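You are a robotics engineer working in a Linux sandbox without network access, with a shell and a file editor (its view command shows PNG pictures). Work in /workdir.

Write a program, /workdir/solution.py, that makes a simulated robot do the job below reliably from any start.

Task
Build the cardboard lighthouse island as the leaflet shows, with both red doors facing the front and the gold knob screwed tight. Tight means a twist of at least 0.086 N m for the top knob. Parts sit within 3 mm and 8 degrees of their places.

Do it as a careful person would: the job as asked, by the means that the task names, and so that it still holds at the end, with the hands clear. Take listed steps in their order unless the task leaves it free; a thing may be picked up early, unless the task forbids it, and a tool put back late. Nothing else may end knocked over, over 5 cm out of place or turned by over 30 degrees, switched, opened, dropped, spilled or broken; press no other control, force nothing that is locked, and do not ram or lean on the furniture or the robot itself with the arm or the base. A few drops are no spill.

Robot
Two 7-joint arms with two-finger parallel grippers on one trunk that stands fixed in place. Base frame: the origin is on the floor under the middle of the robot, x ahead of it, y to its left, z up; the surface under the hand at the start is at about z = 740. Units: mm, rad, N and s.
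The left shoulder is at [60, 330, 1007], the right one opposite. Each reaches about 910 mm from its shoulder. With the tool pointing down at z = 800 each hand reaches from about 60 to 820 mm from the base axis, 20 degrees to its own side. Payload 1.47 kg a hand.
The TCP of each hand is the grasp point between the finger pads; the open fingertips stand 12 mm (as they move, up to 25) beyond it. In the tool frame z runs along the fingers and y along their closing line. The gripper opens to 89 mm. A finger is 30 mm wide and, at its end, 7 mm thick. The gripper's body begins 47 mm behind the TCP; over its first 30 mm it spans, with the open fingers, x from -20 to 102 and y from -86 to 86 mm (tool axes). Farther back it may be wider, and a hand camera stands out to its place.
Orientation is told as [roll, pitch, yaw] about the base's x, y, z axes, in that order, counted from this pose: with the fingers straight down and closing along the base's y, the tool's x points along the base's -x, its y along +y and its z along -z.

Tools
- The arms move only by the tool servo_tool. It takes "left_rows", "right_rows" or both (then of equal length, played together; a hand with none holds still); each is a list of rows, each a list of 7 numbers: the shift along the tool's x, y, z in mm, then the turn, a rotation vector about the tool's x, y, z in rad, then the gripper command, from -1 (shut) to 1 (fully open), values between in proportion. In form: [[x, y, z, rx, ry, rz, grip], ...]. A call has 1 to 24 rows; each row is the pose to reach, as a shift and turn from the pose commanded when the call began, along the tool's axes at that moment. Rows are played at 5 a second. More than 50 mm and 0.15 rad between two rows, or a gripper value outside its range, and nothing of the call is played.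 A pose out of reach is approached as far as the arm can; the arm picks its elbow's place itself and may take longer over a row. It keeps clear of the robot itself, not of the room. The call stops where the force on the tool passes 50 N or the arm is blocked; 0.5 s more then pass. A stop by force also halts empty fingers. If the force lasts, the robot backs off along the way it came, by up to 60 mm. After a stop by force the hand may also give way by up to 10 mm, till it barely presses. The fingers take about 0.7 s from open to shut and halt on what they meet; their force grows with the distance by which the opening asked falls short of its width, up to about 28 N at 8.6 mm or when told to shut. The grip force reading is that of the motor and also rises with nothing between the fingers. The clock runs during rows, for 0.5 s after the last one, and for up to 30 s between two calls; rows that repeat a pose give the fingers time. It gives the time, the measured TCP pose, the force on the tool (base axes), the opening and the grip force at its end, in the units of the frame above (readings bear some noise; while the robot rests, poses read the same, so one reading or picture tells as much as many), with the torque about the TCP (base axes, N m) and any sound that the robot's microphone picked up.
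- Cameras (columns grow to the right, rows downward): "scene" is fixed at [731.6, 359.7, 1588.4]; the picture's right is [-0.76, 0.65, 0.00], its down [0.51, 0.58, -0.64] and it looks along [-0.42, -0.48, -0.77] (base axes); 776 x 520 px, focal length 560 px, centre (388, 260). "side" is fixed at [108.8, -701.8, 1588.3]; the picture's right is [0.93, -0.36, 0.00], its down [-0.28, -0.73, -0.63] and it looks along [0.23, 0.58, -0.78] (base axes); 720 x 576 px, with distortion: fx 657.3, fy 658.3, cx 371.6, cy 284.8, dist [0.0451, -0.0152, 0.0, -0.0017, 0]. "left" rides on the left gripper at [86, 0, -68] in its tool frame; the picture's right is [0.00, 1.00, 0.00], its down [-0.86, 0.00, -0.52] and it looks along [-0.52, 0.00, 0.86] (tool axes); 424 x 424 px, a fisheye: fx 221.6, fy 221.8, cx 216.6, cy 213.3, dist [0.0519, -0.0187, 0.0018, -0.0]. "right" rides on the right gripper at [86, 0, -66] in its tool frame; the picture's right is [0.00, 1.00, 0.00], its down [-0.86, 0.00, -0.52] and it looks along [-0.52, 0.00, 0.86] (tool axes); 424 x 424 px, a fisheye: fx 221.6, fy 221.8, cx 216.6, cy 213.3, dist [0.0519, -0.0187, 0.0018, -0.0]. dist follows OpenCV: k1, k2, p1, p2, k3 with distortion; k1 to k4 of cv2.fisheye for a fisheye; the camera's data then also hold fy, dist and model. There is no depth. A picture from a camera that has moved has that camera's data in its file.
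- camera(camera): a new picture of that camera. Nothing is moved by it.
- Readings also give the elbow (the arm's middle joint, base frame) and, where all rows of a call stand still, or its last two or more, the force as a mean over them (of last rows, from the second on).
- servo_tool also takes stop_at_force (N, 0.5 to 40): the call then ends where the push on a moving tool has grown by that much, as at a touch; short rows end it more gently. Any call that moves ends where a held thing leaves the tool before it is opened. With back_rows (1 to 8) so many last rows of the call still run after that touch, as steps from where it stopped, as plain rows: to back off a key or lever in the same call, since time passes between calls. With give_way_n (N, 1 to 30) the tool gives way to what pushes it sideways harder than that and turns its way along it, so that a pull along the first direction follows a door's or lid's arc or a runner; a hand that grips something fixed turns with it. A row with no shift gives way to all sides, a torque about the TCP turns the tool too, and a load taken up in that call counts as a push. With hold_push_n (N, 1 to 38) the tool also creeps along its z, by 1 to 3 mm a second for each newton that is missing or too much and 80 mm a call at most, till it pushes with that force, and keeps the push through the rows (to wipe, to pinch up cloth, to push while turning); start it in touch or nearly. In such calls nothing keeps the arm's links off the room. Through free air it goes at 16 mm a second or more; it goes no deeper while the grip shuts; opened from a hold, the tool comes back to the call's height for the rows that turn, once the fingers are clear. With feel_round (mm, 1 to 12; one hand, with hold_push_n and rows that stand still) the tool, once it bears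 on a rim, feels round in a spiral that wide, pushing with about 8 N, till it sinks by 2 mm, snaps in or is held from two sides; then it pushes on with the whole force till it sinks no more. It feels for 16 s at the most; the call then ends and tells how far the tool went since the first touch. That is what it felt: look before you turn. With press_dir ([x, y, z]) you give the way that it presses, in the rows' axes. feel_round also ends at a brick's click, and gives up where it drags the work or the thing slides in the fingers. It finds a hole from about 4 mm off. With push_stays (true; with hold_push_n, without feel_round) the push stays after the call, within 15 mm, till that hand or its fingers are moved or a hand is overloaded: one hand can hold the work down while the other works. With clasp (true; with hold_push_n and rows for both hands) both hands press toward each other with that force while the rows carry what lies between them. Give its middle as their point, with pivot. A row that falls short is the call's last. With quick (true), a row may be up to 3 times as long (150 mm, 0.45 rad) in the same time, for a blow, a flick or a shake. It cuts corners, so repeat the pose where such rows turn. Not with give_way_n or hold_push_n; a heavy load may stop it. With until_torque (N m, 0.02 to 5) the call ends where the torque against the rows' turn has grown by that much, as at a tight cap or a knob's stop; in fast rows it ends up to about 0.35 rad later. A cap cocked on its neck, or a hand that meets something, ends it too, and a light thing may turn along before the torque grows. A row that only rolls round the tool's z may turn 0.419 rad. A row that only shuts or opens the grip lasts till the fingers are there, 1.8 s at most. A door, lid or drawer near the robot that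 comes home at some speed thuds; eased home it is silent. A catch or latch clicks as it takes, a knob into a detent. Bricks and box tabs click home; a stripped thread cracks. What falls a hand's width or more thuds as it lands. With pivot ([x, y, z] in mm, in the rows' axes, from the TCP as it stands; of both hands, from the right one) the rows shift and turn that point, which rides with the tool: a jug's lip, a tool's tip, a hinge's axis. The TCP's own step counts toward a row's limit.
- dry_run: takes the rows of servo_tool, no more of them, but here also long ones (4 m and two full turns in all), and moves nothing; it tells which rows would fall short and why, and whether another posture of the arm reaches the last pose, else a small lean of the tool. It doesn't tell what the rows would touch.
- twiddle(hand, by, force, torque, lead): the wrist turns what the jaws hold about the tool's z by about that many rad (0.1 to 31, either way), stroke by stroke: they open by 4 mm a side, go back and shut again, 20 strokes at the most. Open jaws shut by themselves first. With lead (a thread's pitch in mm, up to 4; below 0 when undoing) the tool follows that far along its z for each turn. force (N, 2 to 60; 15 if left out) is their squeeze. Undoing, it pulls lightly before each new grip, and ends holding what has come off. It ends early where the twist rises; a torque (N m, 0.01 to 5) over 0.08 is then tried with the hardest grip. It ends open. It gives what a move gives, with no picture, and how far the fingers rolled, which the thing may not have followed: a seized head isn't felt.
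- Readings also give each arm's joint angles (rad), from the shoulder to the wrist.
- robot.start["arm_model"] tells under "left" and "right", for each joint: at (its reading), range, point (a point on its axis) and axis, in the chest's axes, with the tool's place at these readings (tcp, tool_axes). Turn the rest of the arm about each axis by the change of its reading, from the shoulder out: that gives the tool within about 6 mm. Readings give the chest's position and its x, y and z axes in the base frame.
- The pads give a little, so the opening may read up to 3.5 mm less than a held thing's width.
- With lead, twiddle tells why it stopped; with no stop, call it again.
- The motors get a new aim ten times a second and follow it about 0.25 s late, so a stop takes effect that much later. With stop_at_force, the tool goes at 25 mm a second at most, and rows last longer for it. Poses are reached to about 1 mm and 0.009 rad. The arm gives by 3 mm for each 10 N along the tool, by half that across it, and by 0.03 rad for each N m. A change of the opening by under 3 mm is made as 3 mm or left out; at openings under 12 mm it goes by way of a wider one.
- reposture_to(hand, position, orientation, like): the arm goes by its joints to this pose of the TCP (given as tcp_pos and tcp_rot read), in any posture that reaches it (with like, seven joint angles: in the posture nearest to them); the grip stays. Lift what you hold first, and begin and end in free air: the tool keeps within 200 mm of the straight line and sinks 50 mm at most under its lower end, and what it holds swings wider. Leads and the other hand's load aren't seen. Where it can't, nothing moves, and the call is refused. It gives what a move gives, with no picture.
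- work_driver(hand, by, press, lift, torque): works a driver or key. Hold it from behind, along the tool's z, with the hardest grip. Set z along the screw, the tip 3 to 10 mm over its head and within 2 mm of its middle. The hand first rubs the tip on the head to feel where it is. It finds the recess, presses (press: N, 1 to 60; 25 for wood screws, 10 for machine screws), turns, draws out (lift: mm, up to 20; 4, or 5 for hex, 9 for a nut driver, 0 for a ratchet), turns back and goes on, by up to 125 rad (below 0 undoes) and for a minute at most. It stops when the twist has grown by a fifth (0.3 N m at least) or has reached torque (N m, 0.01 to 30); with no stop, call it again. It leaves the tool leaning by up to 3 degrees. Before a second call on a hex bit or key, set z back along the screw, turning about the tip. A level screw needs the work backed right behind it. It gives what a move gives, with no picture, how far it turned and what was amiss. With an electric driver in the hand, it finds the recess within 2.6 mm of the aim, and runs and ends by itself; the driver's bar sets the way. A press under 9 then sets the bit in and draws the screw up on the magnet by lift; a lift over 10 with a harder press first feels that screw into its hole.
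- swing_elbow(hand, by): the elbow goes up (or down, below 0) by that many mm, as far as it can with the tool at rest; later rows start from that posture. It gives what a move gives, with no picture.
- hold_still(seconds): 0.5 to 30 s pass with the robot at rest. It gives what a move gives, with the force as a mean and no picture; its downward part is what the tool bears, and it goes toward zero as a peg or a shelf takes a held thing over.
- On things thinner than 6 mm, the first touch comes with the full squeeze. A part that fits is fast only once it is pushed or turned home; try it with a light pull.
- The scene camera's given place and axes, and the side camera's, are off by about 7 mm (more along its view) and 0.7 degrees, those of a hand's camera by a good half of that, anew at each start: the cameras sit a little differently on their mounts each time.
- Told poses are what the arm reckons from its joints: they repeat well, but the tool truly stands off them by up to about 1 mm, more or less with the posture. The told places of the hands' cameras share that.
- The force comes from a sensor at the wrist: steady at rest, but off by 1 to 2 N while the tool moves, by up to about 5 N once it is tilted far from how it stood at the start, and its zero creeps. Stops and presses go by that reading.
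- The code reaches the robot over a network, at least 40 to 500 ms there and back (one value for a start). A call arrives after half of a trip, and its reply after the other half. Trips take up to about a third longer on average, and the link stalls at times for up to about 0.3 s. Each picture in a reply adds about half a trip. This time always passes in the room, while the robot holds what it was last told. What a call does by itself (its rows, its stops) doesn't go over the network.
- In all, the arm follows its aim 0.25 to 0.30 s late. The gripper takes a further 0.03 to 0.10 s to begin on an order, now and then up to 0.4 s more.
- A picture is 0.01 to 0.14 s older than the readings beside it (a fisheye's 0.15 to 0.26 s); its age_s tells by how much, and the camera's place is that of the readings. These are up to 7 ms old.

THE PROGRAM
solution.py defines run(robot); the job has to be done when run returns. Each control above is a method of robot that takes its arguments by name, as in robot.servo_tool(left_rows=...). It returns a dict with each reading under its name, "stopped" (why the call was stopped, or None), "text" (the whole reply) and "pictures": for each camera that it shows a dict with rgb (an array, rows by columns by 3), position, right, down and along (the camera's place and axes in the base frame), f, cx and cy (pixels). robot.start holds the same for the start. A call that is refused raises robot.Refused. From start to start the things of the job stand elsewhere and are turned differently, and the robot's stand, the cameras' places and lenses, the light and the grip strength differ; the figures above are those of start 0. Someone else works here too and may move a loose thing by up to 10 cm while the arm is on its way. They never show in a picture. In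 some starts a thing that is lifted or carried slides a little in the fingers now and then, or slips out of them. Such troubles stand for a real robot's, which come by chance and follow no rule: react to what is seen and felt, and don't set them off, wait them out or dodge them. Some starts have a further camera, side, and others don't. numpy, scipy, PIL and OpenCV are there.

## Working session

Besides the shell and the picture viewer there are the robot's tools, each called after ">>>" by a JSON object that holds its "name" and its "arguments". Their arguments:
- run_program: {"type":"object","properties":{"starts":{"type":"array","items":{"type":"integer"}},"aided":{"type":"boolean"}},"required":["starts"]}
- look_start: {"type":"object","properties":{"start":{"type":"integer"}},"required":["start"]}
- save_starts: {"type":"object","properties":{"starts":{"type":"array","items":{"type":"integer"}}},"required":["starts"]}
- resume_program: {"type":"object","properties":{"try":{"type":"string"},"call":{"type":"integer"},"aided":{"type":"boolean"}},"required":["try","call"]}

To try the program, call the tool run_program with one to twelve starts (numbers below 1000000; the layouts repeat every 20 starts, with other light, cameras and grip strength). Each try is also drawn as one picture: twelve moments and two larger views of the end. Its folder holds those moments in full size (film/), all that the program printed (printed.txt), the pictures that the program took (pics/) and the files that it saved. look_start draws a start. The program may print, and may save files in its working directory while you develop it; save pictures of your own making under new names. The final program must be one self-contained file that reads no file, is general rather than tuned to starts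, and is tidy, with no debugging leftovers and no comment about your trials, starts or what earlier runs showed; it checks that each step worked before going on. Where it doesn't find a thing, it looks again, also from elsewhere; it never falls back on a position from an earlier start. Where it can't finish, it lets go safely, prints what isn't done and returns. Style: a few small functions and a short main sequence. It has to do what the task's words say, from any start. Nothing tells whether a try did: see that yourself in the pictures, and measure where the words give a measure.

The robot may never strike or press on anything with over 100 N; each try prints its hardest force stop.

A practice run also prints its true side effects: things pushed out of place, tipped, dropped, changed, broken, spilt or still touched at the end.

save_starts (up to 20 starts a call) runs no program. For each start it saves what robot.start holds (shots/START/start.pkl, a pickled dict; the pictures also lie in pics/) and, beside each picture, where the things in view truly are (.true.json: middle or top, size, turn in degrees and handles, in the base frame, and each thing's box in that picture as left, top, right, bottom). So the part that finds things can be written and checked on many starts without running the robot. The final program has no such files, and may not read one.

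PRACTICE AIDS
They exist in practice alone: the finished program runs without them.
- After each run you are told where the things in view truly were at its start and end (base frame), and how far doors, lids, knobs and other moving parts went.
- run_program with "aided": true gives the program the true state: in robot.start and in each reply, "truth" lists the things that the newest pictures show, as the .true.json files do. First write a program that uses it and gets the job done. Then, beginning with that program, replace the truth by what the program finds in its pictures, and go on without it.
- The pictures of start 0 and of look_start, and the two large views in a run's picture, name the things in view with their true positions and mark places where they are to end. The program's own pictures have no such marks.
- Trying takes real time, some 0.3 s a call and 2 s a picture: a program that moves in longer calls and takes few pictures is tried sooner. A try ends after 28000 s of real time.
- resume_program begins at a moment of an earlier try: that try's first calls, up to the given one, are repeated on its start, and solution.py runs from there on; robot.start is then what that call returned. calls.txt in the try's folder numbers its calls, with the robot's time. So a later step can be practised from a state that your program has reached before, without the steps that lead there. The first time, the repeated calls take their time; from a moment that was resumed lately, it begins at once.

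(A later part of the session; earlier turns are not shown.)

```bash
cd /workdir/dev; cat src/10_geo.py src/20_kit.py src/30_view.py
```

```text
import collections
import functools
import itertools

import cv2
import numpy as np
from scipy import ndimage, optimize
from scipy.spatial import ConvexHull
from scipy.spatial.transform import Rotation

# ---------------------------------------------------------------- frames (4 x 4, mm)

DEG = np.pi / 180
norm = np.linalg.norm
inv = np.linalg.inv


def frame(shift=(0, 0, 0), turn=(0, 0, 0)):
    T = np.eye(4)
    T[:3, :3] = cv2.Rodrigues(np.array(turn, float))[0]
    T[:3, 3] = shift
    return T


def spin(angle):
    return frame(turn=(0, 0, angle))


def up(height):
    return frame((0, 0, height))


def apply(T, points):
    return np.asarray(points) @ T[:3, :3].T + T[:3, 3]


def turn_of(T):
    return Rotation.from_matrix(T[:3, :3]).as_rotvec()


def yaw_of(T):
    return np.arctan2(T[1, 0], T[0, 0])


def tilt_of(T):
    return np.arccos(np.clip(T[2, 2], -1, 1))


def wrap(angle):
    return (angle + np.pi) % (2 * np.pi) - np.pi


def unit(v):
    return v / np.maximum(norm(v, axis=-1, keepdims=True), 1e-9)


def grid(xs, ys, z, step):
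    x, y = np.meshgrid(np.arange(*xs, step), np.arange(*ys, step), indexing='ij')
    return np.dstack([x, y, np.full(x.shape, float(z))])


DOWN = frame(turn=(0, np.pi, 0))

# ---------------------------------------------------------------- shapes


class Solid:
    """A convex body, kept as its faces' planes and its edges."""

    def __init__(self, corners):
        hull = ConvexHull(corners)
        self.corners, self.triangles = hull.points[hull.vertices], hull.points[hull.simplices]
        self.middle = (self.corners.min(0) + self.corners.max(0)) / 2
        self.radius = norm(self.corners - self.middle, axis=1).max()
        self.planes = hull.equations[np.unique(hull.equations.round(4), axis=0, return_index=True)[1]]
        face, k = np.nonzero(hull.neighbors > np.arange(len(hull.neighbors))[:, None])
        sides = hull.equations[np.stack([face, hull.neighbors[face, k]], 1)]
        ends = hull.points[np.stack([hull.simplices[face, (k + 1) % 3], hull.simplices[face, (k + 2) % 3]], 1)]
        cosine = (sides[:, 0, :3] * sides[:, 1, :3]).sum(1)
        real = cosine < 0.99999
        self.ends, self.sides, self.sharp = ends[real], sides[real], cosine[real] < 0.5

    def edges_seen(self, eye):
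        facing = self.sides @ np.append(eye, 1) > 0
        return self.ends[(facing[:, 0] != facing[:, 1]) | (facing[:, 0] & self.sharp)]

    def hides(self, points, eye):
        """Which points have this body between them and the eye."""
        rays = eye - points
        along = np.clip(((self.middle - points) * rays).sum(1) / (rays * rays).sum(1), 0, 1)
        near = norm(points + along[:, None] * rays - self.middle, axis=1) < self.radius
        depth = points[near] @ self.planes[:, :3].T + self.planes[:, 3] + 0.05
        rate = rays[near] @ self.planes[:, :3].T
        crossing = -depth / np.where(abs(rate) < 1e-9, 1e-9, rate)
        enter = np.where(rate < -1e-9, crossing, 0).max(1, initial=0)
        near[near] = enter < np.where(rate >= -1e-9, crossing, 1).min(1, initial=1)
        return near

    def depth(self, points):
        """How deep the points lie inside; below zero outside."""
        return -(points @ self.planes[:, :3].T + self.planes[:, 3]).max(1)

    def surface(self, spacing):
        count = int(2 * self.radius / spacing) + 1
        mix = np.array([(i, j, count - i - j) for i in range(count + 1) for j in range(count + 1 - i)]) / count
        points = (mix @ self.triangles).reshape(-1, 3)
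        return np.vstack([self.corners, points[np.unique((points / spacing).round(), axis=0, return_index=True)[1]]])

    def top(self, pose, points, wider=0):
        """The height of the posed body's upper surface over the points' x and y; -inf beside it."""
        planes = self.planes @ inv(pose)
        planes[:, 3] -= wider * norm(planes[:, :2], axis=1)
        rise = np.where(abs(planes[:, 2]) < 1e-6, 1e-6, planes[:, 2])
        heights = -(points[..., :2] @ planes[:, :2].T + planes[:, 3]) / rise
        top = heights[..., rise > 0].min(-1)
        return np.where(top >= heights[..., rise < 0].max(-1), top, -np.inf)


def ring(radius, z, at=(0, 0), count=36):
    angles = np.arange(count) * 2 * np.pi / count
    radius *= 2 / (1 + np.cos(np.pi / count))
    return np.c_[at[0] + radius * np.cos(angles), at[1] + radius * np.sin(angles), np.full(count, float(z))]


def turned(profile, at=(0, 0)):
    """A round body from (diameter, z) pairs."""
    count = 36 if max(d for d, _ in profile) > 12 else 16
    return Solid(np.vstack([ring(d / 2, z, at, count) for d, z in profile]))


def disc(diameter, bottom, top, at=(0, 0)):
    return turned([(diameter, bottom), (diameter, top)], at)


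def prism(polygon, bottom, top):
    return Solid([(x, y, z) for x, y in polygon for z in (bottom, top)])


def box(xs, ys, zs):
    return prism([(x, y) for x in xs for y in ys], *zs)


class Shape:
    """Solids and the rims of the holes (x, y, z, diameter) in their tops."""

    def __init__(self, solids, holes=()):
        self.solids, self.holes = solids, holes
        self.corners = np.vstack([s.corners for s in solids])
        self.middle = (self.corners.min(0) + self.corners.max(0)) / 2
        rims = [ring(d / 2, z, (x, y), 16) for x, y, z, d in holes]
        self.rims = [np.stack([r, np.roll(r, 1, 0)], 1) for r in rims]

    def points(self):
        return np.vstack([solid.surface(5) for solid in self.solids])

    def joined(self, other, pose):
        """This shape with another that stands upright in it."""
        holes = [(*apply(pose, hole[:3]), hole[3]) for hole in other.holes]
        return Shape(self.solids + [Solid(apply(pose, s.corners)) for s in other.solids], [*self.holes, *holes])

    def hides(self, points, eye):
        return np.any([s.hides(points, eye) for s in self.solids], 0)

    def outline(self, eye, spacing):
        """Evenly spaced points on the edges that the eye sees, and the edges' directions."""
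        ends = np.vstack([s.edges_seen(eye) for s in self.solids] + self.rims)
        lengths = norm(ends[:, 1] - ends[:, 0], axis=1)
        total = np.cumsum(lengths)
        marks = np.arange(spacing / 2, total[-1], spacing)
        i = np.searchsorted(total, marks)
        directions = (ends[i, 1] - ends[i, 0]) / lengths[i, None]
        points = ends[i, 1] - directions * (total[i] - marks)[:, None]
        seen = ~self.hides(points, eye)
        return points[seen], directions[seen]


# ---------------------------------------------------------------- the kit
# A part's frame lies in the middle of its underside, z up, a door facing -x.
# The board's frame lies on the mat under the middle of the sea, x away from the front.

ROUND = 24


class Part(Shape):
    """A loose part. It looks the same after each of so many turns about z; grips are (bottom, top, yaw, width)."""

    def __init__(self, colour, solids, holes, grips, turns=ROUND, door=None, stem=None):
        super().__init__(solids + ([disc(5.9, 0, stem)] if stem else []), holes)
        self.colour, self.grips, self.turns, self.door, self.stem = colour, grips, turns, door, stem
        self.coloured, self.middle = solids, np.mean([s.middle for s in solids[:2]], 0)
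        self.height, self.body = self.corners[:, 2].max(), np.vstack([s.corners for s in solids])
        self.reversible = len(solids) == 1 and not (door or stem)


def peg(diameter, bottom, top, at):
    tip = [(diameter * np.cos(a), top + diameter / 2 * (np.sin(a) - 1)) for a in (0, 0.6, 1.2)]
    return turned([(diameter, bottom)] + tip, at)


def tiers(steps, bottom=0):
    """Discs on top of each other from (diameter, top) pairs."""
    bottoms = [bottom] + [top for _, top in steps]
    return [disc(diameter, z, top) for (diameter, top), z in zip(steps, bottoms)]


def bored(colour, steps, bore=10.6):
    return Part(colour, tiers(steps), [(0, 0, steps[-1][1], bore)], [(0, steps[0][1], 0, steps[0][0])])


SEA, ISLAND, ROD_TOP, STUD_TOP, PEG_TOP = 20, 32, 194.5, 207, 84
ROD, BUOY_PEG, MOORING, PLOT = (30, 62), (-66, 95), (-58, -78), (52, -36)
COTTAGE_PEGS, BOAT_PEGS = [(52, -21), (52, -51)], [(-58, -62), (-58, -94)]
TREE_HOLES = [(-26, 18), (-6, -36)]
SHORE = [(84, 70), (58, 108), (10, 112), (-22, 92), (-44, 50), (-50, 12), (-36, -30), (-12, -66), (28, -92),
         (66, -88), (84, -60)]
MAT_GUESS, TABLE = 749, -9

MAT = Shape([box((-205, 355), (-360, 360), (TABLE, 0))])
BASE = Shape([box((-89.6, 89.6), (-124.5, 124.5), (3.3, SEA)), prism(SHORE, SEA, ISLAND),
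              turned([(10, ISLAND), (10, 192), (6.5, ROD_TOP)], ROD), peg(6, ROD_TOP, STUD_TOP, ROD),
              peg(5.8, SEA, 47.5, BUOY_PEG)]
             + [peg(6, ISLAND, PEG_TOP, at) for at in COTTAGE_PEGS] + [peg(4.6, SEA, 32, at) for at in BOAT_PEGS],
             [(*at, ISLAND, 6.3) for at in TREE_HOLES])
HOLDER = Shape([box((90, 130), (-335, -175), (0, 22))])
LEAFLET = Shape([Solid([(x, y, z) for y in (-210, 210) for x, z in ((152, 0), (305, 265), (325, 0))])])
CLUTTER = Shape(LEAFLET.solids + [box((-2000, -215), (-2000, 2000), (-50, TABLE))])

HULL = [(x * i, y * j) for x, y in ((0, 30), (9, 22), (13, 10)) for i in (1, -1) for j in (1, -1)]
FLAG = [(x, y, z) for x in (-1.3, 1.3) for y, z in ((-2, 22.7), (-31.5, 22.7), (-8, 66.8), (-2, 66.8))]
PARTS = {
    'tower foot': Part('grey', [disc(58, 0, 20)], [(0, 0, 20, 10.6)],
                       [(0, 20, yaw, 58) for yaw in range(0, 360, 15)], door=(29, 6, 12)),
    'large white drum': bored('pale', [(53, 16)]),
    'large red drum': bored('red', [(49, 16)]),
    'middle white drum': bored('pale', [(45, 16)]),
    'middle red drum': bored('red', [(41, 16)]),
    'small white drum': bored('pale', [(37, 16)]),
    'small red drum': bored('red', [(33, 16)]),
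    'gallery disc': bored('black', [(52, 12)]),
    'lantern drum': bored('yellow', [(30, 20)]),
    'tower roof': bored('red', [(42, 8), (32, 12), (22, 16)]),
    'gold knob': Part('gold', [disc(15.8, 0, 11.5), turned([(21, 11.5), (24.5, 13.7), (24.5, 22.8), (21.6, 25.5),
                                                            (12, 27.4)])], [], [(13, 23, 0, 24.5)]),
    'buoy': bored('yellow', [(24, 12), (16, 20)], 6.6),
    'boat': Part('orange', [prism(HULL, 0, 16)], [(0, y, 16, 5.8) for y in (-16, 0, 16)], [(0, 16, 90, 26)], 2),
    'cottage': Part('pale', [box((-17, 17), (-24, 24), (0, 24))], [(0, y, 24, 6.6) for y in (-15, 15)],
                    [(0, 24, 0, 48), (0, 24, 90, 34), (0, 24, 180, 48), (0, 24, 270, 34)], 2, door=(17, 5, 14)),
    'sail': Part('cream', [Solid(FLAG)], [], [(50, 72, 90, 6), (50, 72, 270, 6)], 1, stem=72),
    'cottage roof': Part('orange', [box((-x, x), (-27, 27), zs) for x, zs in ((21, (0, 8)), (15, (8, 12)), (9, (12, 16)))],
                         [(0, y, 16, 6.6) for y in (-15, 15)], [(0, 16, 0, 54), (0, 8, 90, 42)], 2),
    'fir tree': Part('fir', tiers([(32, 32), (25, 40), (18, 48), (10, 56)], 20), [], [(20, 32, 0, 32)], stem=20),
    'chimney pot': bored('black', [(15, 16)], 6.6),
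}


# Heights above its place: over stroke a part is clear of its peg or hole, at meets a near miss stops it,
# under caught it is surely on, and at rests it can go no lower.
Step = collections.namedtuple('Step', 'name place stroke meets caught rests')


def leaflet_steps():
    def step(name, at, z, entry, narrows=0.4, rests=0):
        meets = entry - z - narrows
        return Step(name, frame((*at, z)), entry - z, meets, max(meets - 4.5, (meets + rests) / 2), rests)

    steps, z = [], ISLAND
    for name in list(PARTS)[:10]:
        steps.append(step(name, ROD, z, STUD_TOP, narrows=STUD_TOP - ROD_TOP + 0.8))
        z += PARTS[name].height
    steps += [step('gold knob', ROD, z, STUD_TOP, rests=5.7), step('buoy', BUOY_PEG, SEA, 47.5),
              step('boat', MOORING, SEA, 32), step('cottage', PLOT, ISLAND, PEG_TOP),
              step('sail', MOORING, SEA, SEA + 16), step('cottage roof', PLOT, ISLAND + 24, PEG_TOP)]
    steps += [step('fir tree', at, SEA, ISLAND) for at in TREE_HOLES]
    return steps + [step('chimney pot', at, ISLAND + 40, PEG_TOP) for at in COTTAGE_PEGS]


# ---------------------------------------------------------------- the hand (tool frame)

OPEN = 88.9


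def fingertip(opening):
    """How far the fingertips stand beyond the TCP."""
    return np.interp(opening, [0, 22, 45, 67, OPEN], [24.4, 25.2, 23.8, 19.6, 12])


@functools.lru_cache(None)
def fingers(opening):
    gap, tip = opening / 2, fingertip(opening)
    knuckle = 54 + 0.42 * opening, -34 - 0.3 * opening
    link = [(gap, tip - 42), (gap + 14, tip - 40), knuckle, (knuckle[0], knuckle[1] - 14), (30, -70), (gap / 2, -47)]
    return [solid for s in (1, -1) for solid in (
        box((-15, 15), (s * gap, s * (gap + 7.8)), (tip - 12, tip)),
        box((-15, 15), (s * gap, s * (gap + 13.5)), (tip - 43, tip - 10)),
        Solid([(x, s * y, z) for x in (-14, 14) for y, z in link]))]


PALM = Solid([(x, y, z) for y in (-54, 54) for x, z in ((-24, -47), (32, -47), (38, -160), (-38, -160))])
BEHIND_PALM = [box((-57, -30), (-19, 19), (-123, -80)), disc(100, -290, -150),
               Solid([(x, y, z) for y in (-17, 17) for x, z in ((70, -76), (99, -64), (112, -88), (35, -132), (32, -112))])]
BODY_POINTS = np.vstack([solid.surface(9) for solid in [PALM] + BEHIND_PALM]
                        + [grid((-24, 33), (-32, 33), -47, 4).reshape(-1, 3)])


@functools.lru_cache(None)
def hand_points(*openings):
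    """Points all over the hand with its fingers at each of the openings."""
    return np.vstack([BODY_POINTS] + [solid.surface(6) for opening in openings for solid in fingers(opening)])


# ---------------------------------------------------------------- pictures and edge fitting

HUES = {'tan': (0, 0.03), 'pale': (-0.18, -0.22), 'red': (0.75, -0.12), 'orange': (0.37, 0.49), 'yellow': (0, 0.7),
        'green': (-0.62, 0.24), 'blue': (-0.7, -0.55)}


def camera_frame(picture):
    u, _, v = np.linalg.svd(np.array([picture['right'], picture['down'], picture['along']], float).T)
    T = frame(picture['position'])
    T[:3, :3] = u @ v
    return T


def sample(image, pixels):
    pixels = np.asarray(pixels, np.float32)
    rows = pixels.reshape(len(pixels), -1, 2)
    return cv2.remap(image, rows, None, cv2.INTER_LINEAR).reshape(pixels.shape[:-1] + image.shape[2:])


class View:
    """A hand camera's picture with the poses of the tool and the camera; tan is the mat's usual tone in it."""

    def __init__(self, picture, tool, mount, opening, tan=None):
        self.lens = {key: picture[key] for key in ('f', 'fy', 'cx', 'cy', 'dist')}
        self.rgb = picture['rgb'].astype(np.float32)
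        self.tool, self.camera, self.tan = tool, tool @ mount, tan
        self.screens = [(Shape(fingers(round(opening)) + [PALM]), tool)]
        red, green, blue = np.moveaxis(self.rgb, -1, 0)
        contrast = np.dstack([(red + green + blue) / 3, (red - green) * 1.2, (blue - (red + green) / 2) * 1.2])
        self.contrast = cv2.resize(contrast, None, fx=2, fy=2, interpolation=cv2.INTER_CUBIC)

    def tones(self):
        """Two measures of hue and one of brightness for each pixel."""
        smooth = cv2.GaussianBlur(self.rgb, (0, 0), 0.7)
        red, green, blue = np.moveaxis(np.log(smooth + 4) + 0.45 * (smooth / 255) ** 6, -1, 0)
        return np.dstack([red - green, green - blue, (red + green + blue) / 3])

    def mat_tones(self, board):
        points = apply(board, grid((-200, 140), (-350, 350), 0, 8).reshape(-1, 3))
        return sample(self.tones(), self.pixels(points))[self.sees(points, [(BASE, board), (LEAFLET, board)])]

    def colours(self):
        """A mask for each colour of the parts, judged against the tan of the mat."""
        tone = self.tones() - self.tan
        near = tone[(norm(tone[..., :2], axis=-1) < 0.07) & (abs(tone[..., 2]) < 0.7)]
        tone = tone - (np.median(near, 0) if len(near) > 3000 else 0)
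        nearest = np.argmin([norm(tone[..., :2] - hue, axis=-1) for hue in HUES.values()], 0)
        masks = {name: nearest == i for i, name in enumerate(HUES)}
        masks['gold'] = norm(tone[..., :2] - (0.1, 0.47), axis=-1) < 0.23
        masks['black'] = masks['pale'] & (tone[..., 2] < -0.3)
        masks['grey'] = masks['pale'] & (abs(tone[..., 2] + 0.2) < 0.75)
        masks['cream'] = (masks['pale'] | masks['tan']) & (tone[..., :2].sum(-1) < -0.1) & (tone[..., 2] > -0.55)
        masks['pale'] &= tone[..., 2] > -0.55
        bright = np.log(self.rgb[..., 1] + 4)
        grain = cv2.GaussianBlur(abs(bright - cv2.GaussianBlur(bright, (0, 0), 1.5)), (0, 0), 2.5)
        patches = ndimage.label(ndimage.binary_opening(masks['green'] & (grain < 0.03), iterations=4))[0]
        lawn = (patches > 0) & (np.bincount(patches.ravel())[patches] > 2500)
        masks['fir'] = masks['green'] & ~ndimage.binary_dilation(lawn, iterations=4)
        return {name: mask.astype(np.uint8) for name, mask in masks.items()}

    def project(self, points):
        """Pixels of points given in the camera's frame."""
        lens, k = self.lens, self.lens['dist']
        off_axis = np.hypot(points[..., 0], points[..., 1]) + 1e-9
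        angle = np.arctan2(off_axis, points[..., 2]).clip(0, 1.6)
        bent = angle * (1 + k[0] * angle ** 2 + k[1] * angle ** 4 + k[2] * angle ** 6 + k[3] * angle ** 8)
        return points[..., :2] * (bent / off_axis)[..., None] * (lens['f'], lens['fy']) + (lens['cx'], lens['cy'])

    def pixels(self, points):
        return self.project(apply(inv(self.camera), points))

    def sees(self, points, screens=()):
        """Which points lie in the picture, hidden neither by the hand nor by (shape, pose) screens."""
        pixels, size = self.pixels(points), np.array(self.rgb.shape[1::-1])
        seen = (norm(pixels - size / 2, axis=1) < 0.53 * size[0]) & ((pixels > 4) & (pixels < size - 5)).all(1)
        for shape, pose in [*self.screens, *screens]:
            back = inv(pose)
            seen[seen] = ~shape.hides(apply(back, points[seen]), apply(back, self.camera[:3, 3]))
        return seen

    def colour_counts(self, part, pose):
        """The pixels of a part's colour and all pixels, in its silhouette and in a band round it."""
        corners = [self.pixels(apply(pose, solid.corners)) for solid in part.coloured]
        low = np.maximum(np.vstack(corners).min(0).astype(int) - 5, 0)
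        high = np.maximum(np.vstack(corners).max(0).astype(int) + 6, 0)
        mask = self.colours[part.colour][low[1]:high[1], low[0]:high[0]]
        if min(mask.shape) < 8:
            return np.zeros(4)
        inside = np.zeros(mask.shape, np.uint8)
        for pixels in corners:
            cv2.fillConvexPoly(inside, cv2.convexHull(np.int32((pixels - low) * 16)), 1, shift=4)
        band = cv2.dilate(inside, np.ones((7, 7))) - inside
        return np.array([(mask * inside).sum(), inside.sum(), (mask * band).sum(), band.sum()], float)

    def edges(self, pixels, normals, reach):
        """The offset (px) and strength of the likeliest edge along each normal."""
        steps = np.arange(-reach - 1, reach + 1.01, 0.25)
        line = pixels[:, None] + steps[:, None] * normals[:, None]
        along = (normals[:, ::-1] * (1, -1))[:, None]
        profile = sum(sample(self.contrast, (line + a * along) * 2 + 0.5) for a in (-0.8, 0, 0.8)) / 3
        slope, steps = norm(profile[:, 6:] - profile[:, :-6], axis=-1), steps[4:-4]
        peaks = (slope[:, 1:-1] >= slope[:, :-2]) & (slope[:, 1:-1] >= slope[:, 2:])
        merit = peaks * slope[:, 1:-1] * np.exp(-(steps / reach) ** 2)
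        best, row = merit.argmax(1), np.arange(len(pixels))
        a, b, c = (slope[row, best + i] for i in range(3))
        fine = np.clip(0.5 * (a - c) / np.minimum(a - 2 * b + c, -1e-6), -1, 1)
        return steps[best] + 0.25 * fine, b * peaks[row, best]


def match_outline(view, shape, to_camera, screens, reach):
    """A shape's visible outline points, the picture's edges next to them, the normals and weights."""
    eye = inv(to_camera)[:3, 3]
    distance = norm(eye - shape.corners.mean(0))
    points, directions = shape.outline(eye, max(distance / 130, np.ptp(shape.corners, axis=0).max() / 90))
    seen = view.sees(apply(view.camera @ to_camera, points), screens)
    points, directions = points[seen], directions[seen]
    if not len(points):
        return points, np.zeros((0, 2)), np.zeros((0, 2)), np.zeros(0), np.zeros(0)
    pixels = view.project(apply(to_camera, points))
    tangents = view.project(apply(to_camera, points + 0.2 * directions)) - pixels
    normals = unit(tangents)[:, ::-1] * (1, -1)
    offsets, strengths = view.edges(pixels, normals, reach)
    return points, pixels + offsets[:, None] * normals, normals, np.clip((strengths - 3) / 18, 0, 1), offsets


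def fit(sights, placing, sigma, reaches):
    """Fits parameters with prior 0 +- sigma to the edges in (view, shape, screens) sights.

    placing(parameters) gives each shape's pose in its camera's frame. Returns the parameters and, for each
    outline point, how well it lies on an edge (0 to 1)."""
    sigma = np.asarray(sigma, float)
    x = np.zeros(len(sigma))

    def misses(at):
        return np.concatenate([((view.project(apply(T, m[0])) - m[1]) * m[2]).sum(1)
                               for (view, _, _), T, m in zip(sights, placing(at * sigma), matches)])

    for reach in reaches:
        matches = [match_outline(view, shape, T, screens, reach)
                   for (view, shape, screens), T in zip(sights, placing(x * sigma))]
        trust, miss = np.concatenate([m[3] for m in matches]), misses(x)
        if len(miss) < 10:
            return x * sigma, np.zeros(1)
        slopes = np.stack([misses(x + step) - miss for step in 1e-3 * np.eye(len(x))], 1) / 1e-3
        step = np.zeros(len(x))
        for _ in range(6):
            weights = trust / (1 + ((miss + slopes @ step) / (0.25 * reach)) ** 2) / (0.4 * reach) ** 2
            step = -np.linalg.solve(slopes.T @ (slopes * weights[:, None]) + np.eye(len(x)),
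                                    slopes.T @ (weights * miss) + x)
        x += step
    return x * sigma, np.sqrt(trust) * np.exp(-((miss + slopes @ step) / 0.7) ** 2)


def fit_pose(views, shape, pose, sigma, reaches, screens=(), pivot=None):
    """Refines a pose by shifts along and turns about the axes of a pivot frame, by default at the shape's middle."""
    pivot = frame(apply(pose, shape.middle)) if pivot is None else pivot
    before, after = [inv(view.camera) @ pivot for view in views], inv(pivot) @ pose

    def placing(x):
        moved = frame(x[:3], x[3:]) @ after
        return [T @ moved for T in before]

    x, support = fit([(view, shape, screens) for view in views], placing, sigma, reaches)
    return pivot @ frame(x[:3], x[3:]) @ after, support


def spot_base(view):
    """The board's rough pose from the blue sea and the green island in it, or None."""
    step = 3
    plane = grid((50, 950), (-600, 600), MAT_GUESS + SEA, step)
    red, green, blue = np.moveaxis(sample(view.rgb, view.pixels(plane)) + 8, -1, 0)
    sea, land = (blue > 1.5 * red) & (blue > 1.1 * green), (green > 1.3 * red) & (green > 1.1 * blue)
    both = cv2.morphologyEx((sea | land).astype(np.uint8), cv2.MORPH_CLOSE, np.ones((3, 3)))
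    count, labels = cv2.connectedComponents(cv2.morphologyEx(both, cv2.MORPH_OPEN, np.ones((5, 5))))
    worth = [min((sea & (labels == i)).sum(), (land & (labels == i)).sum()) for i in range(1, count)]
    if max(worth, default=0) * step ** 2 < 8000:
        return None
    patch = labels == 1 + np.argmax(worth)
    middle, size, angle = cv2.minAreaRect(plane[patch & sea][:, :2].astype(np.float32))
    if abs(max(size) - 249) > 30 or abs(min(size) - 179) > 25:
        return None
    yaw = angle * DEG + (np.pi / 2 if size[0] > size[1] else 0)
    if (plane[patch & land][:, :2].mean(0) - middle) @ (np.cos(yaw), np.sin(yaw)) < 0:
        yaw += np.pi
    return frame((*middle, MAT_GUESS), (0, 0, wrap(yaw)))


def fit_mount(sights, told, error_of):
    """The camera's place on the hand, the errors of the joints' readings and the board's pose.

    sights are (view, the board's pose in its camera, weight); error_of gives what joint errors do to a view."""
    def unpack(x):
        return told @ frame(4 * x[:3], 0.007 * x[3:6]), 0.002 * x[6:13], start @ frame(x[13:16], (0, 0, x[16] / 100))

    def misses(x):
        mount, errors, board = unpack(x)
        gaps = [(inv(board) @ error_of(view, errors) @ view.tool @ mount @ seen, weight) for view, seen, weight in sights]
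        return np.concatenate([x[:13], x[15:16]] + [w * np.r_[T[:3, 3] / 0.4, turn_of(T) / 0.004] for T, w in gaps])

    start = sights[0][0].camera @ sights[0][1]
    start = frame((*start[:2, 3], MAT_GUESS), (0, 0, yaw_of(start)))
    return unpack(optimize.least_squares(misses, np.zeros(17), loss='soft_l1').x)


def calibrate_views(views, told, error_of):
    """Sets the views' cameras right; returns the camera's place on the hand and the board's pose, or None."""
    guesses = [spot_base(view) for view in views[:4]]
    for doubt, reaches in (10, (8, 6, 4, 3, 2, 1.5)), (3, (5, 4, 3, 2, 1.5)), (2, (3, 2, 1.5)):
        fits = [(view, *fit_pose([view], BASE, guess, [doubt] * 3 + [0.015] * 3, reaches))
                for view, guess in zip(views, guesses) if guess is not None]
        sights = [(view, inv(view.camera) @ pose, min(support.sum() / 700, 1))
                  for view, pose, support in fits if support.mean() > 0.6]
        if len(sights) < 3:
            return None
        mount, errors, board = fit_mount(sights, told, error_of)
        for view in views:
            view.camera = error_of(view, errors) @ view.tool @ mount
        guesses = [board] * len(views)
    print('   calibration', np.round([s.mean() for _, _, s in fits], 2), errors * 1000, board[:3, 3], mount[:3, 3])  #LOG
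    return mount, board
```

```bash
cd /workdir/dev; cat src/40_find.py src/50_hand.py
```

```text
# ---------------------------------------------------------------- finding parts

GOOD_MATCH = 0.25


class Thing:
    """A part at a pose, with how well the pictures match it (0 to 1) and how much of them it explains."""

    def __init__(self, name, pose, match=1.0, evidence=0.0):
        self.name, self.part, self.pose, self.match, self.evidence = name, PARTS[name], pose, match, evidence

    @property
    def middle(self):
        return apply(self.pose, self.part.middle)

    def covers(self, point, margin=8):
        """Whether a point lies within the thing's outline as seen from above."""
        return any(solid.top(self.pose, point, margin) > -np.inf for solid in self.part.coloured)


def best_views(views, points, screens, count=4):
    """The nearest views that show most of the points."""
    distances = [norm(view.camera[:3, 3] - points.mean(0)) for view in views]
    clear = [i for i in np.argsort(distances) if views[i].sees(points, screens).mean() > 0.7]
    return [views[i] for i in clear[:count] if distances[i] < 1.6 * distances[clear[0]]]


def colour_match(views, part, pose):
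    """The share of a part's silhouettes that has its colour, less that of the bands round them."""
    hits, area, spill, band = sum(view.colour_counts(part, pose) for view in views)
    return hits / max(area, 1) - spill / max(band, 1)


def fit_silhouette(thing, views, sigma):
    """Moves a thing till its silhouette covers its colour best."""
    def moved(x):
        return frame(thing.middle + x[:3] * sigma[:3], x[3:] * sigma[3:]) @ frame(-thing.middle) @ thing.pose

    best = optimize.minimize(lambda x: 0.004 * x @ x - colour_match(views, thing.part, moved(x)), np.zeros(6),
                             method='Nelder-Mead', options={'initial_simplex': np.eye(7, 6) - 0.15, 'maxfev': 160})
    return Thing(thing.name, moved(best.x))


def refit(thing, views, screens, sigma, reaches, pivot=None):
    pivot = frame(thing.middle) if pivot is None else pivot
    pose, support = fit_pose(views, thing.part, thing.pose, sigma, reaches, screens, pivot)
    colour = np.sqrt(max(colour_match(views, thing.part, pose), 0))
    return Thing(thing.name, pose, colour * support.mean(), colour * (support - 0.33).sum())


def spots(views, screens, site, plane, colours, quorum):
    """Colour and middle of each patch on a grid of points that a quorum of the views agree on.

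    What is seen against the leaflet or against the floor beyond the table's edge doesn't count."""
    def weight(view):
        rays = points - view.camera[:3, 3]
        behind = points + rays * (site[2, 3] + TABLE - 1 - points[:, 2:]) / np.minimum(rays[:, 2:], -1)
        return (view.sees(points, screens) & view.sees(behind, [(CLUTTER, site)])) / norm(rays, axis=1) ** 4

    points, step = plane.reshape(-1, 3), norm((plane[0, 0] - plane[0, 1])[:2])
    weights = np.array([weight(view) for view in views])
    weights = (weights / (weights.sum(0) + 1e-13)).reshape(len(views), *plane.shape[:2])
    pixels = [view.pixels(plane) for view in views]
    for colour in colours:
        share = sum(w * sample(view.colours[colour], at) for view, w, at in zip(views, weights, pixels))
        depth = ndimage.gaussian_filter(ndimage.distance_transform_edt(ndimage.binary_fill_holes(share > quorum)), 1)
        peaks = (depth == ndimage.maximum_filter(depth, 30 // step)) & (depth * step > 3) & (depth * step < 36)
        for peak in map(tuple, np.argwhere(peaks)):
            core = (norm(plane - plane[peak], axis=-1) < 25) & (depth > 0.7 * depth[peak])
            if peaks[peak]:
                peaks[core] = False
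                yield colour, plane[core].mean(0)


def resting(name, floor, spot, turn):
    """A part that is turned so and rests at a spot; floor gives the heights under points."""
    part, pose = PARTS[name], turn.copy()
    pose[:2, 3] = (spot - apply(turn, part.middle))[:2]
    corners = apply(pose, np.vstack([part.corners, (part.corners + np.roll(part.corners, 9, 0)) / 2]))
    return Thing(name, up(np.max(floor(corners) - corners[:, 2])) @ pose)


def guesses(name, floor, spot):
    """The ways in which a part may stand or lie at a spot, each with the doubt in its height and tilt."""
    part, around = PARTS[name], ring(28, 0, count=16)
    uphill = unit((floor(spot + around) - floor(spot)) @ around)
    on_edge = floor(spot + 28 * uphill) > floor(spot - 6 * uphill) + 1
    for yaw in np.arange(0, 360 / part.turns, 30) * DEG:
        level = resting(name, floor, spot, spin(yaw))
        level.pose[2, 3] = floor(spot) + (4 if part.stem else 0)
        yield level, (4, 0.03) if part.stem else (0.05, 0.003)
        for lean in (14 * DEG, 26 * DEG) if on_edge else ():
            yield resting(name, floor, spot, frame(turn=lean * np.cross(uphill, (0, 0, 1))) @ spin(yaw)), (1.5, 0.08)
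    for tilt in {'fir tree': (65, 114), 'sail': (90, -90)}.get(name, (90,)):
        for yaw in np.arange(12) * np.pi / 6:
            yield resting(name, floor, spot, spin(yaw) @ frame(turn=(0, tilt * DEG, 0))), (3, 0.1)


def identify(views, screens, floor, spot, names):
    """For each of the names that may be at a spot, its best fit."""
    views = best_views(views, ring(15, spot[2], spot, 8), screens)
    for name in names if views else ():
        scored = [(colour_match(views, thing.part, thing.pose), thing, doubt)
                  for thing, doubt in guesses(name, floor, spot)]
        scored.sort(key=lambda guess: -guess[0])
        standing = [guess for guess in scored if tilt_of(guess[1].pose) < 0.6]
        lying = [guess for guess in scored[:3] if guess not in standing and guess[0] > standing[0][0] - 0.05]
        fits = []
        for colour, thing, (height, tilt) in standing[:3] + lying:
            sigma = np.array([5, 5, height, tilt, tilt, 0.3])
            if colour > 0.15 and thing.part.stem:
                fits.append(refit(fit_silhouette(thing, views, sigma), views, screens, sigma / 4, (3, 2, 1.5)))
            elif colour > 0.25:
                fits.append(refit(thing, views, screens, sigma, (5, 4, 3, 2, 1.5)))
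        if fits:
            yield max(fits, key=lambda thing: thing.evidence)


def door_turn(thing, views, screens):
    """The turn about a thing's z that brings its -x side to the red door, or None if no view shows the door."""
    depth, half_width, height = thing.part.door
    round_wall = thing.part.turns == ROUND
    turns = np.arange(0, 360, 2 if round_wall else 180) * DEG
    patch = grid((-half_width, half_width + 1), (3, height - 1), -depth, 2).reshape(-1, 3)[:, (2, 0, 1)]
    points = np.array([apply(thing.pose @ spin(turn), patch) for turn in turns])
    outward = unit(points.mean(1) - apply(thing.pose, (0, 0, patch[:, 2].mean())))
    red, weight = np.zeros(len(turns)), np.zeros(len(turns))
    for view in views:
        rays = view.camera[:3, 3] - points.mean(1)
        facing = (unit(rays) * outward).sum(1) * view.sees(points.mean(1), screens)
        if facing.max() > 0.25:
            share = (facing > 0.25) * facing / norm(rays, axis=1) ** 4
            tint = np.log(sample(view.rgb, view.pixels(points)) + 4).mean(1) @ (1, -1, 0) - view.tan[0]
            red, weight = red + share * tint, weight + share
    red = np.where(weight > 0, red / (weight + 1e-20), 0)
    if red.max() < 0.12:
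        return None
    near = (abs(wrap(turns - turns[red.argmax()])) < 0.5) * (red - 0.6 * red.max()).clip(0)
    return np.angle(near @ np.exp(1j * turns))


# ---------------------------------------------------------------- moving a hand

ARM_LENGTH, WRIST_BACK, WRIST_OFFSET, GAP = 632, 247, 76, 10
WRIST = np.vstack([ring(r, -np.sqrt(50 ** 2 - r ** 2), count=18) for r in (10, 30, 45)])


class Trouble(Exception):
    """A step that went wrong and may be tried again."""


class Slipped(Trouble):
    """A load has left the fingers above a point."""

    def __init__(self, name, point):
        super().__init__(f'the {name} slipped out')
        self.point = point


class BaseMoved(Trouble):
    """The base has to be found anew."""


def tool_at(position, yaw):
    return frame(position, (0, 0, yaw)) @ DOWN


def split_lean(tool):
    """A tool's orientation as a yaw and a lean (rotation vector) from straight down."""
    axis = np.cross((0, 0, -1), tool[:3, 2])
    lean = unit(axis) * np.arctan2(norm(axis), -tool[2, 2])
    return yaw_of(frame(turn=-lean) @ tool @ DOWN), lean


class Hand:
    def __init__(self, robot, name):
        self.robot, self.name, self.side = robot, name, 1 if name == 'left' else -1
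        self.shoulder = np.array([60, 330 * self.side, 1007])
        self.reply, self.bias, self.asked, self.tan = robot.start, np.zeros(3), OPEN, None
        self.load, self.width, self.goal, self.shunned = None, 0, None, []
        self.rest = self.upright_at((280, 430 * self.side, 1090), np.pi)
        self.told_mount = self.mount = inv(self.pose) @ camera_frame(robot.start['pictures'][name])

    @property
    def opening(self):
        return self.reply[self.name + '_grip_width']

    @property
    def joints(self):
        return np.array(self.reply[self.name + '_joint angles'])

    @property
    def twisted(self):
        """Whether the upper arm has rolled away from the elbow-up posture, in which the arm is steadiest."""
        return abs(self.joints[2]) > 0.8

    @property
    def points(self):
        """Points all over the hand and its load, in the tool's frame."""
        points = hand_points(round(self.opening), round(max(self.asked, self.opening)))
        return np.vstack([points, apply(self.load.pose, self.load.part.points)]) if self.load else points

    @property
    def pose(self):
        T = frame(self.reply[self.name + '_tcp_pos'] + self.bias)
        T[:3, :3] = Rotation.from_euler('xyz', self.reply[self.name + '_tcp_rot']).as_matrix()
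        return T @ DOWN

    def bearing(self, position):
        return np.arctan2(position[1] - self.shoulder[1], position[0] - self.shoulder[0])

    def wound(self, tool):
        """How far the last joint is wound from its one end (0) toward the other (two pi)."""
        return self.side * (split_lean(tool)[0] - self.bearing(tool[:3, 3])) % (2 * np.pi)

    def yaw_for(self, position, wound):
        return self.bearing(position) + self.side * wound

    def upright_at(self, position, wound):
        return tool_at(position, self.yaw_for(position, wound))

    def overreach(self, tool):
        """By how much the arm would have to be longer to take this pose easily."""
        x, y, z = apply(inv(tool), self.shoulder)
        return np.hypot(np.hypot(x, y) - WRIST_OFFSET, z + WRIST_BACK) - ARM_LENGTH

    def wrist_points(self, tool):
        """Points on the underside of the wrist and the forearm's end."""
        wrist = apply(tool, (*WRIST_OFFSET * unit(apply(inv(tool), self.shoulder)[:2]), -WRIST_BACK))
        return np.vstack([wrist + along * unit(self.shoulder - wrist) + WRIST for along in (0, 60)])

    def within_reach(self, tool):
        """The pose, shifted toward the shoulder as far as needed."""
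        while self.overreach(tool) > 0:
            tool = frame(5 * unit((self.shoulder - tool[:3, 3]) * (1, 1, 0))) @ tool
        return tool

    def path(self, start, end, step):
        """Poses along a straight line; the yaw takes the way round that the last joint allows."""
        (yaw0, lean0), (yaw1, lean1) = split_lean(start), split_lean(end)
        turn = self.yaw_for(end[:3, 3], self.wound(end)) - self.yaw_for(start[:3, 3], self.wound(start))
        shift = end[:3, 3] - start[:3, 3]
        if norm(shift) < 150 and abs(wrap(turn)) < 0.1:
            turn = wrap(turn)
        count = int(max(norm(shift) / step, (abs(turn) + norm(lean1 - lean0)) / 0.14)) + 1
        return [frame(start[:3, 3] + f * shift, lean0 + f * (lean1 - lean0)) @ spin(yaw0 + f * turn) @ DOWN
                for f in np.arange(1, count + 1) / count]

    def order(self, control, **arguments):
        try:
            self.reply = getattr(self.robot, control)(**arguments)
        except self.robot.Refused as refusal:
            raise Trouble(f'{control} was refused ({refusal})')

    def is_at(self, tool):
        miss = inv(tool) @ self.pose
        return norm(miss[:3, 3]) < 4 and norm(turn_of(miss)) < 0.04

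    def play(self, poses, **options):
        """Goes through the poses; tells whether it got to the last."""
        start, grip = self.pose, float(np.clip(2 * self.asked / OPEN - 1, -1, 1))
        for i in range(0, len(poses), 22):
            steps = [inv(start) @ pose for pose in poses[i:i + 22]]
            rows = [[*map(float, T[:3, 3]), *map(float, turn_of(T)), grip] for T in steps]
            self.order('servo_tool', **{self.name + '_rows': rows}, **options)
            start = start @ steps[-1]
            if self.reply['stopped'] or i + 22 < len(poses) and not self.is_at(start):
                return False
        return self.is_at(start)

    def go(self, *waypoints, step=45, **options):
        poses = [self.pose]
        for waypoint in waypoints:
            poses += self.path(poses[-1], waypoint, step)
        return self.play(poses[1:] + poses[-1:], **options)

    def arrive(self, tool):
        """Makes sure that the last move has ended at a pose."""
        if not self.reply['stopped'] and not self.is_at(tool) and norm((self.pose - tool)[:3, 3]) < 12:
            self.go(tool)
        if self.load:
            self.check_load()
        if not self.is_at(tool):
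            raise Trouble(f"the {self.name} hand didn't arrive ({self.reply['stopped'] or 'out of reach'})")

    def move(self, *waypoints, step=45):
        self.go(*waypoints, step=step)
        self.arrive(waypoints[-1])

    def rise(self, height):
        self.move(self.within_reach(up(height) @ self.pose), step=20)

    def press_down(self, force):
        self.play([self.pose] * 6, hold_push_n=force, press_dir=(-self.pose[2, :3]).tolist())

    def reposture(self, tool):
        """Goes to a pose by the joints, into the elbow-up posture. The way there has to be free all round."""
        angles = Rotation.from_matrix((tool @ DOWN)[:3, :3]).as_euler('xyz')
        like = [0.15 - self.side * self.bearing(tool[:3, 3]), 0, 0, 1.7, 0, 1.3, self.wound(tool) - np.pi]
        try:
            self.order('reposture_to', hand=self.name, position=tool[:3, 3].tolist(), orientation=angles.tolist(),
                       like=like)
        except Trouble as refusal:
            print('      refused', refusal, self.pose[:3, 3], tool[:3, 3], self.joints)  #LOG
            self.move(tool)

    def chain(self, joints):
        """How the tool stands at these joint angles, compared with the arm's model."""
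        model, T = self.robot.start['arm_model'][self.name], frame(self.robot.start['chest position'])
        for at, point, axis, angle in zip(model['at'], model['point'], model['axis'], joints):
            T = T @ frame(point, np.multiply(axis, angle - at)) @ frame(np.negative(point))
        return T

    def picture(self):
        return self.robot.camera(camera=self.name)['pictures'][self.name]

    def look(self):
        picture = self.picture()
        tool = camera_frame(picture) @ inv(self.told_mount)
        self.bias = self.bias + tool[:3, 3] - self.pose[:3, 3]
        return View(picture, tool, self.mount, self.opening, self.tan)

    def calibrate(self, tools, travel):
        """Travels to each pose and looks, first four times at the base; returns the board's pose and the views."""
        def error_of(view, errors):
            return self.chain(joints[views.index(view)] + errors) @ inv(self.chain(joints[views.index(view)]))

        pictures, mounts, joints = [], [], []
        for tool in tools:
            travel(self, tool)
            pictures.append(self.picture())
            mounts.append(inv(self.pose) @ camera_frame(pictures[-1]))
            joints.append(self.joints)
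        told = mounts[0] @ frame(turn=np.mean([turn_of(inv(mounts[0]) @ T) for T in mounts], 0))
        told[:3, 3] = np.mean([T[:3, 3] for T in mounts], 0)
        views = [View(picture, camera_frame(picture) @ inv(told), told, OPEN) for picture in pictures]
        found = calibrate_views(views, told, error_of)
        if found is None:
            raise Trouble(f"the {self.name} camera doesn't see the base well")
        self.told_mount, (self.mount, board) = told, found
        self.tan = np.median(np.vstack([view.mat_tones(board) for view in views]), 0)
        for view in views:
            view.tan = self.tan
        return board, views

    def viewpoints(self, board, round_number=0):
        """Four poses that look at the base and four that look over this hand's side of the table."""
        middle, tools = apply(board, (-25, 20 * self.side, 0)), []
        for wound, pitch in np.array([(45, 22), (135, -14), (225, 22), (315, -14)]) * DEG:
            tool = self.upright_at(middle, wound) @ frame(turn=(0, -pitch, 0))
            back = 265 / -tool[2, 2]
            tools.append(tool @ frame((back * 0.15 - 65, 0, -back)))
        for x, y, wound in (-110, 190, 270), (-40, 330, 200), (90, 300, 120), (40, 280, 40):
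            place = apply(board, (x, (y + 60 * (round_number % 2)) * self.side, 265))
            tools.append(self.upright_at(place, (30 + (wound - 30 + 75 * round_number) % 300) * DEG))
        return [self.within_reach(tool) for tool in tools]

    def set_fingers(self, opening):
        self.asked = float(np.clip(opening, 0, OPEN))
        self.play([self.pose] * 2)

    def close_on(self, width):
        """Squeezes a thing of that width gently, as card needs; tells whether it is between the fingers."""
        self.set_fingers(width - 4.5)
        print('      grip', width, round(self.opening, 1), self.reply[self.name + '_gripper_force'], self.reply[self.name + '_ft_force'])  #LOG
        self.width = width
        return self.holds and self.opening < width + 2

    @property
    def holds(self):
        return self.opening > self.asked + 1.7

    def check_load(self):
        if not self.holds:
            name, self.load = self.load.name, None
            raise Slipped(name, self.pose[:3, 3])

    def let_go(self):
        self.set_fingers(self.width + GAP)
        self.load = None
```

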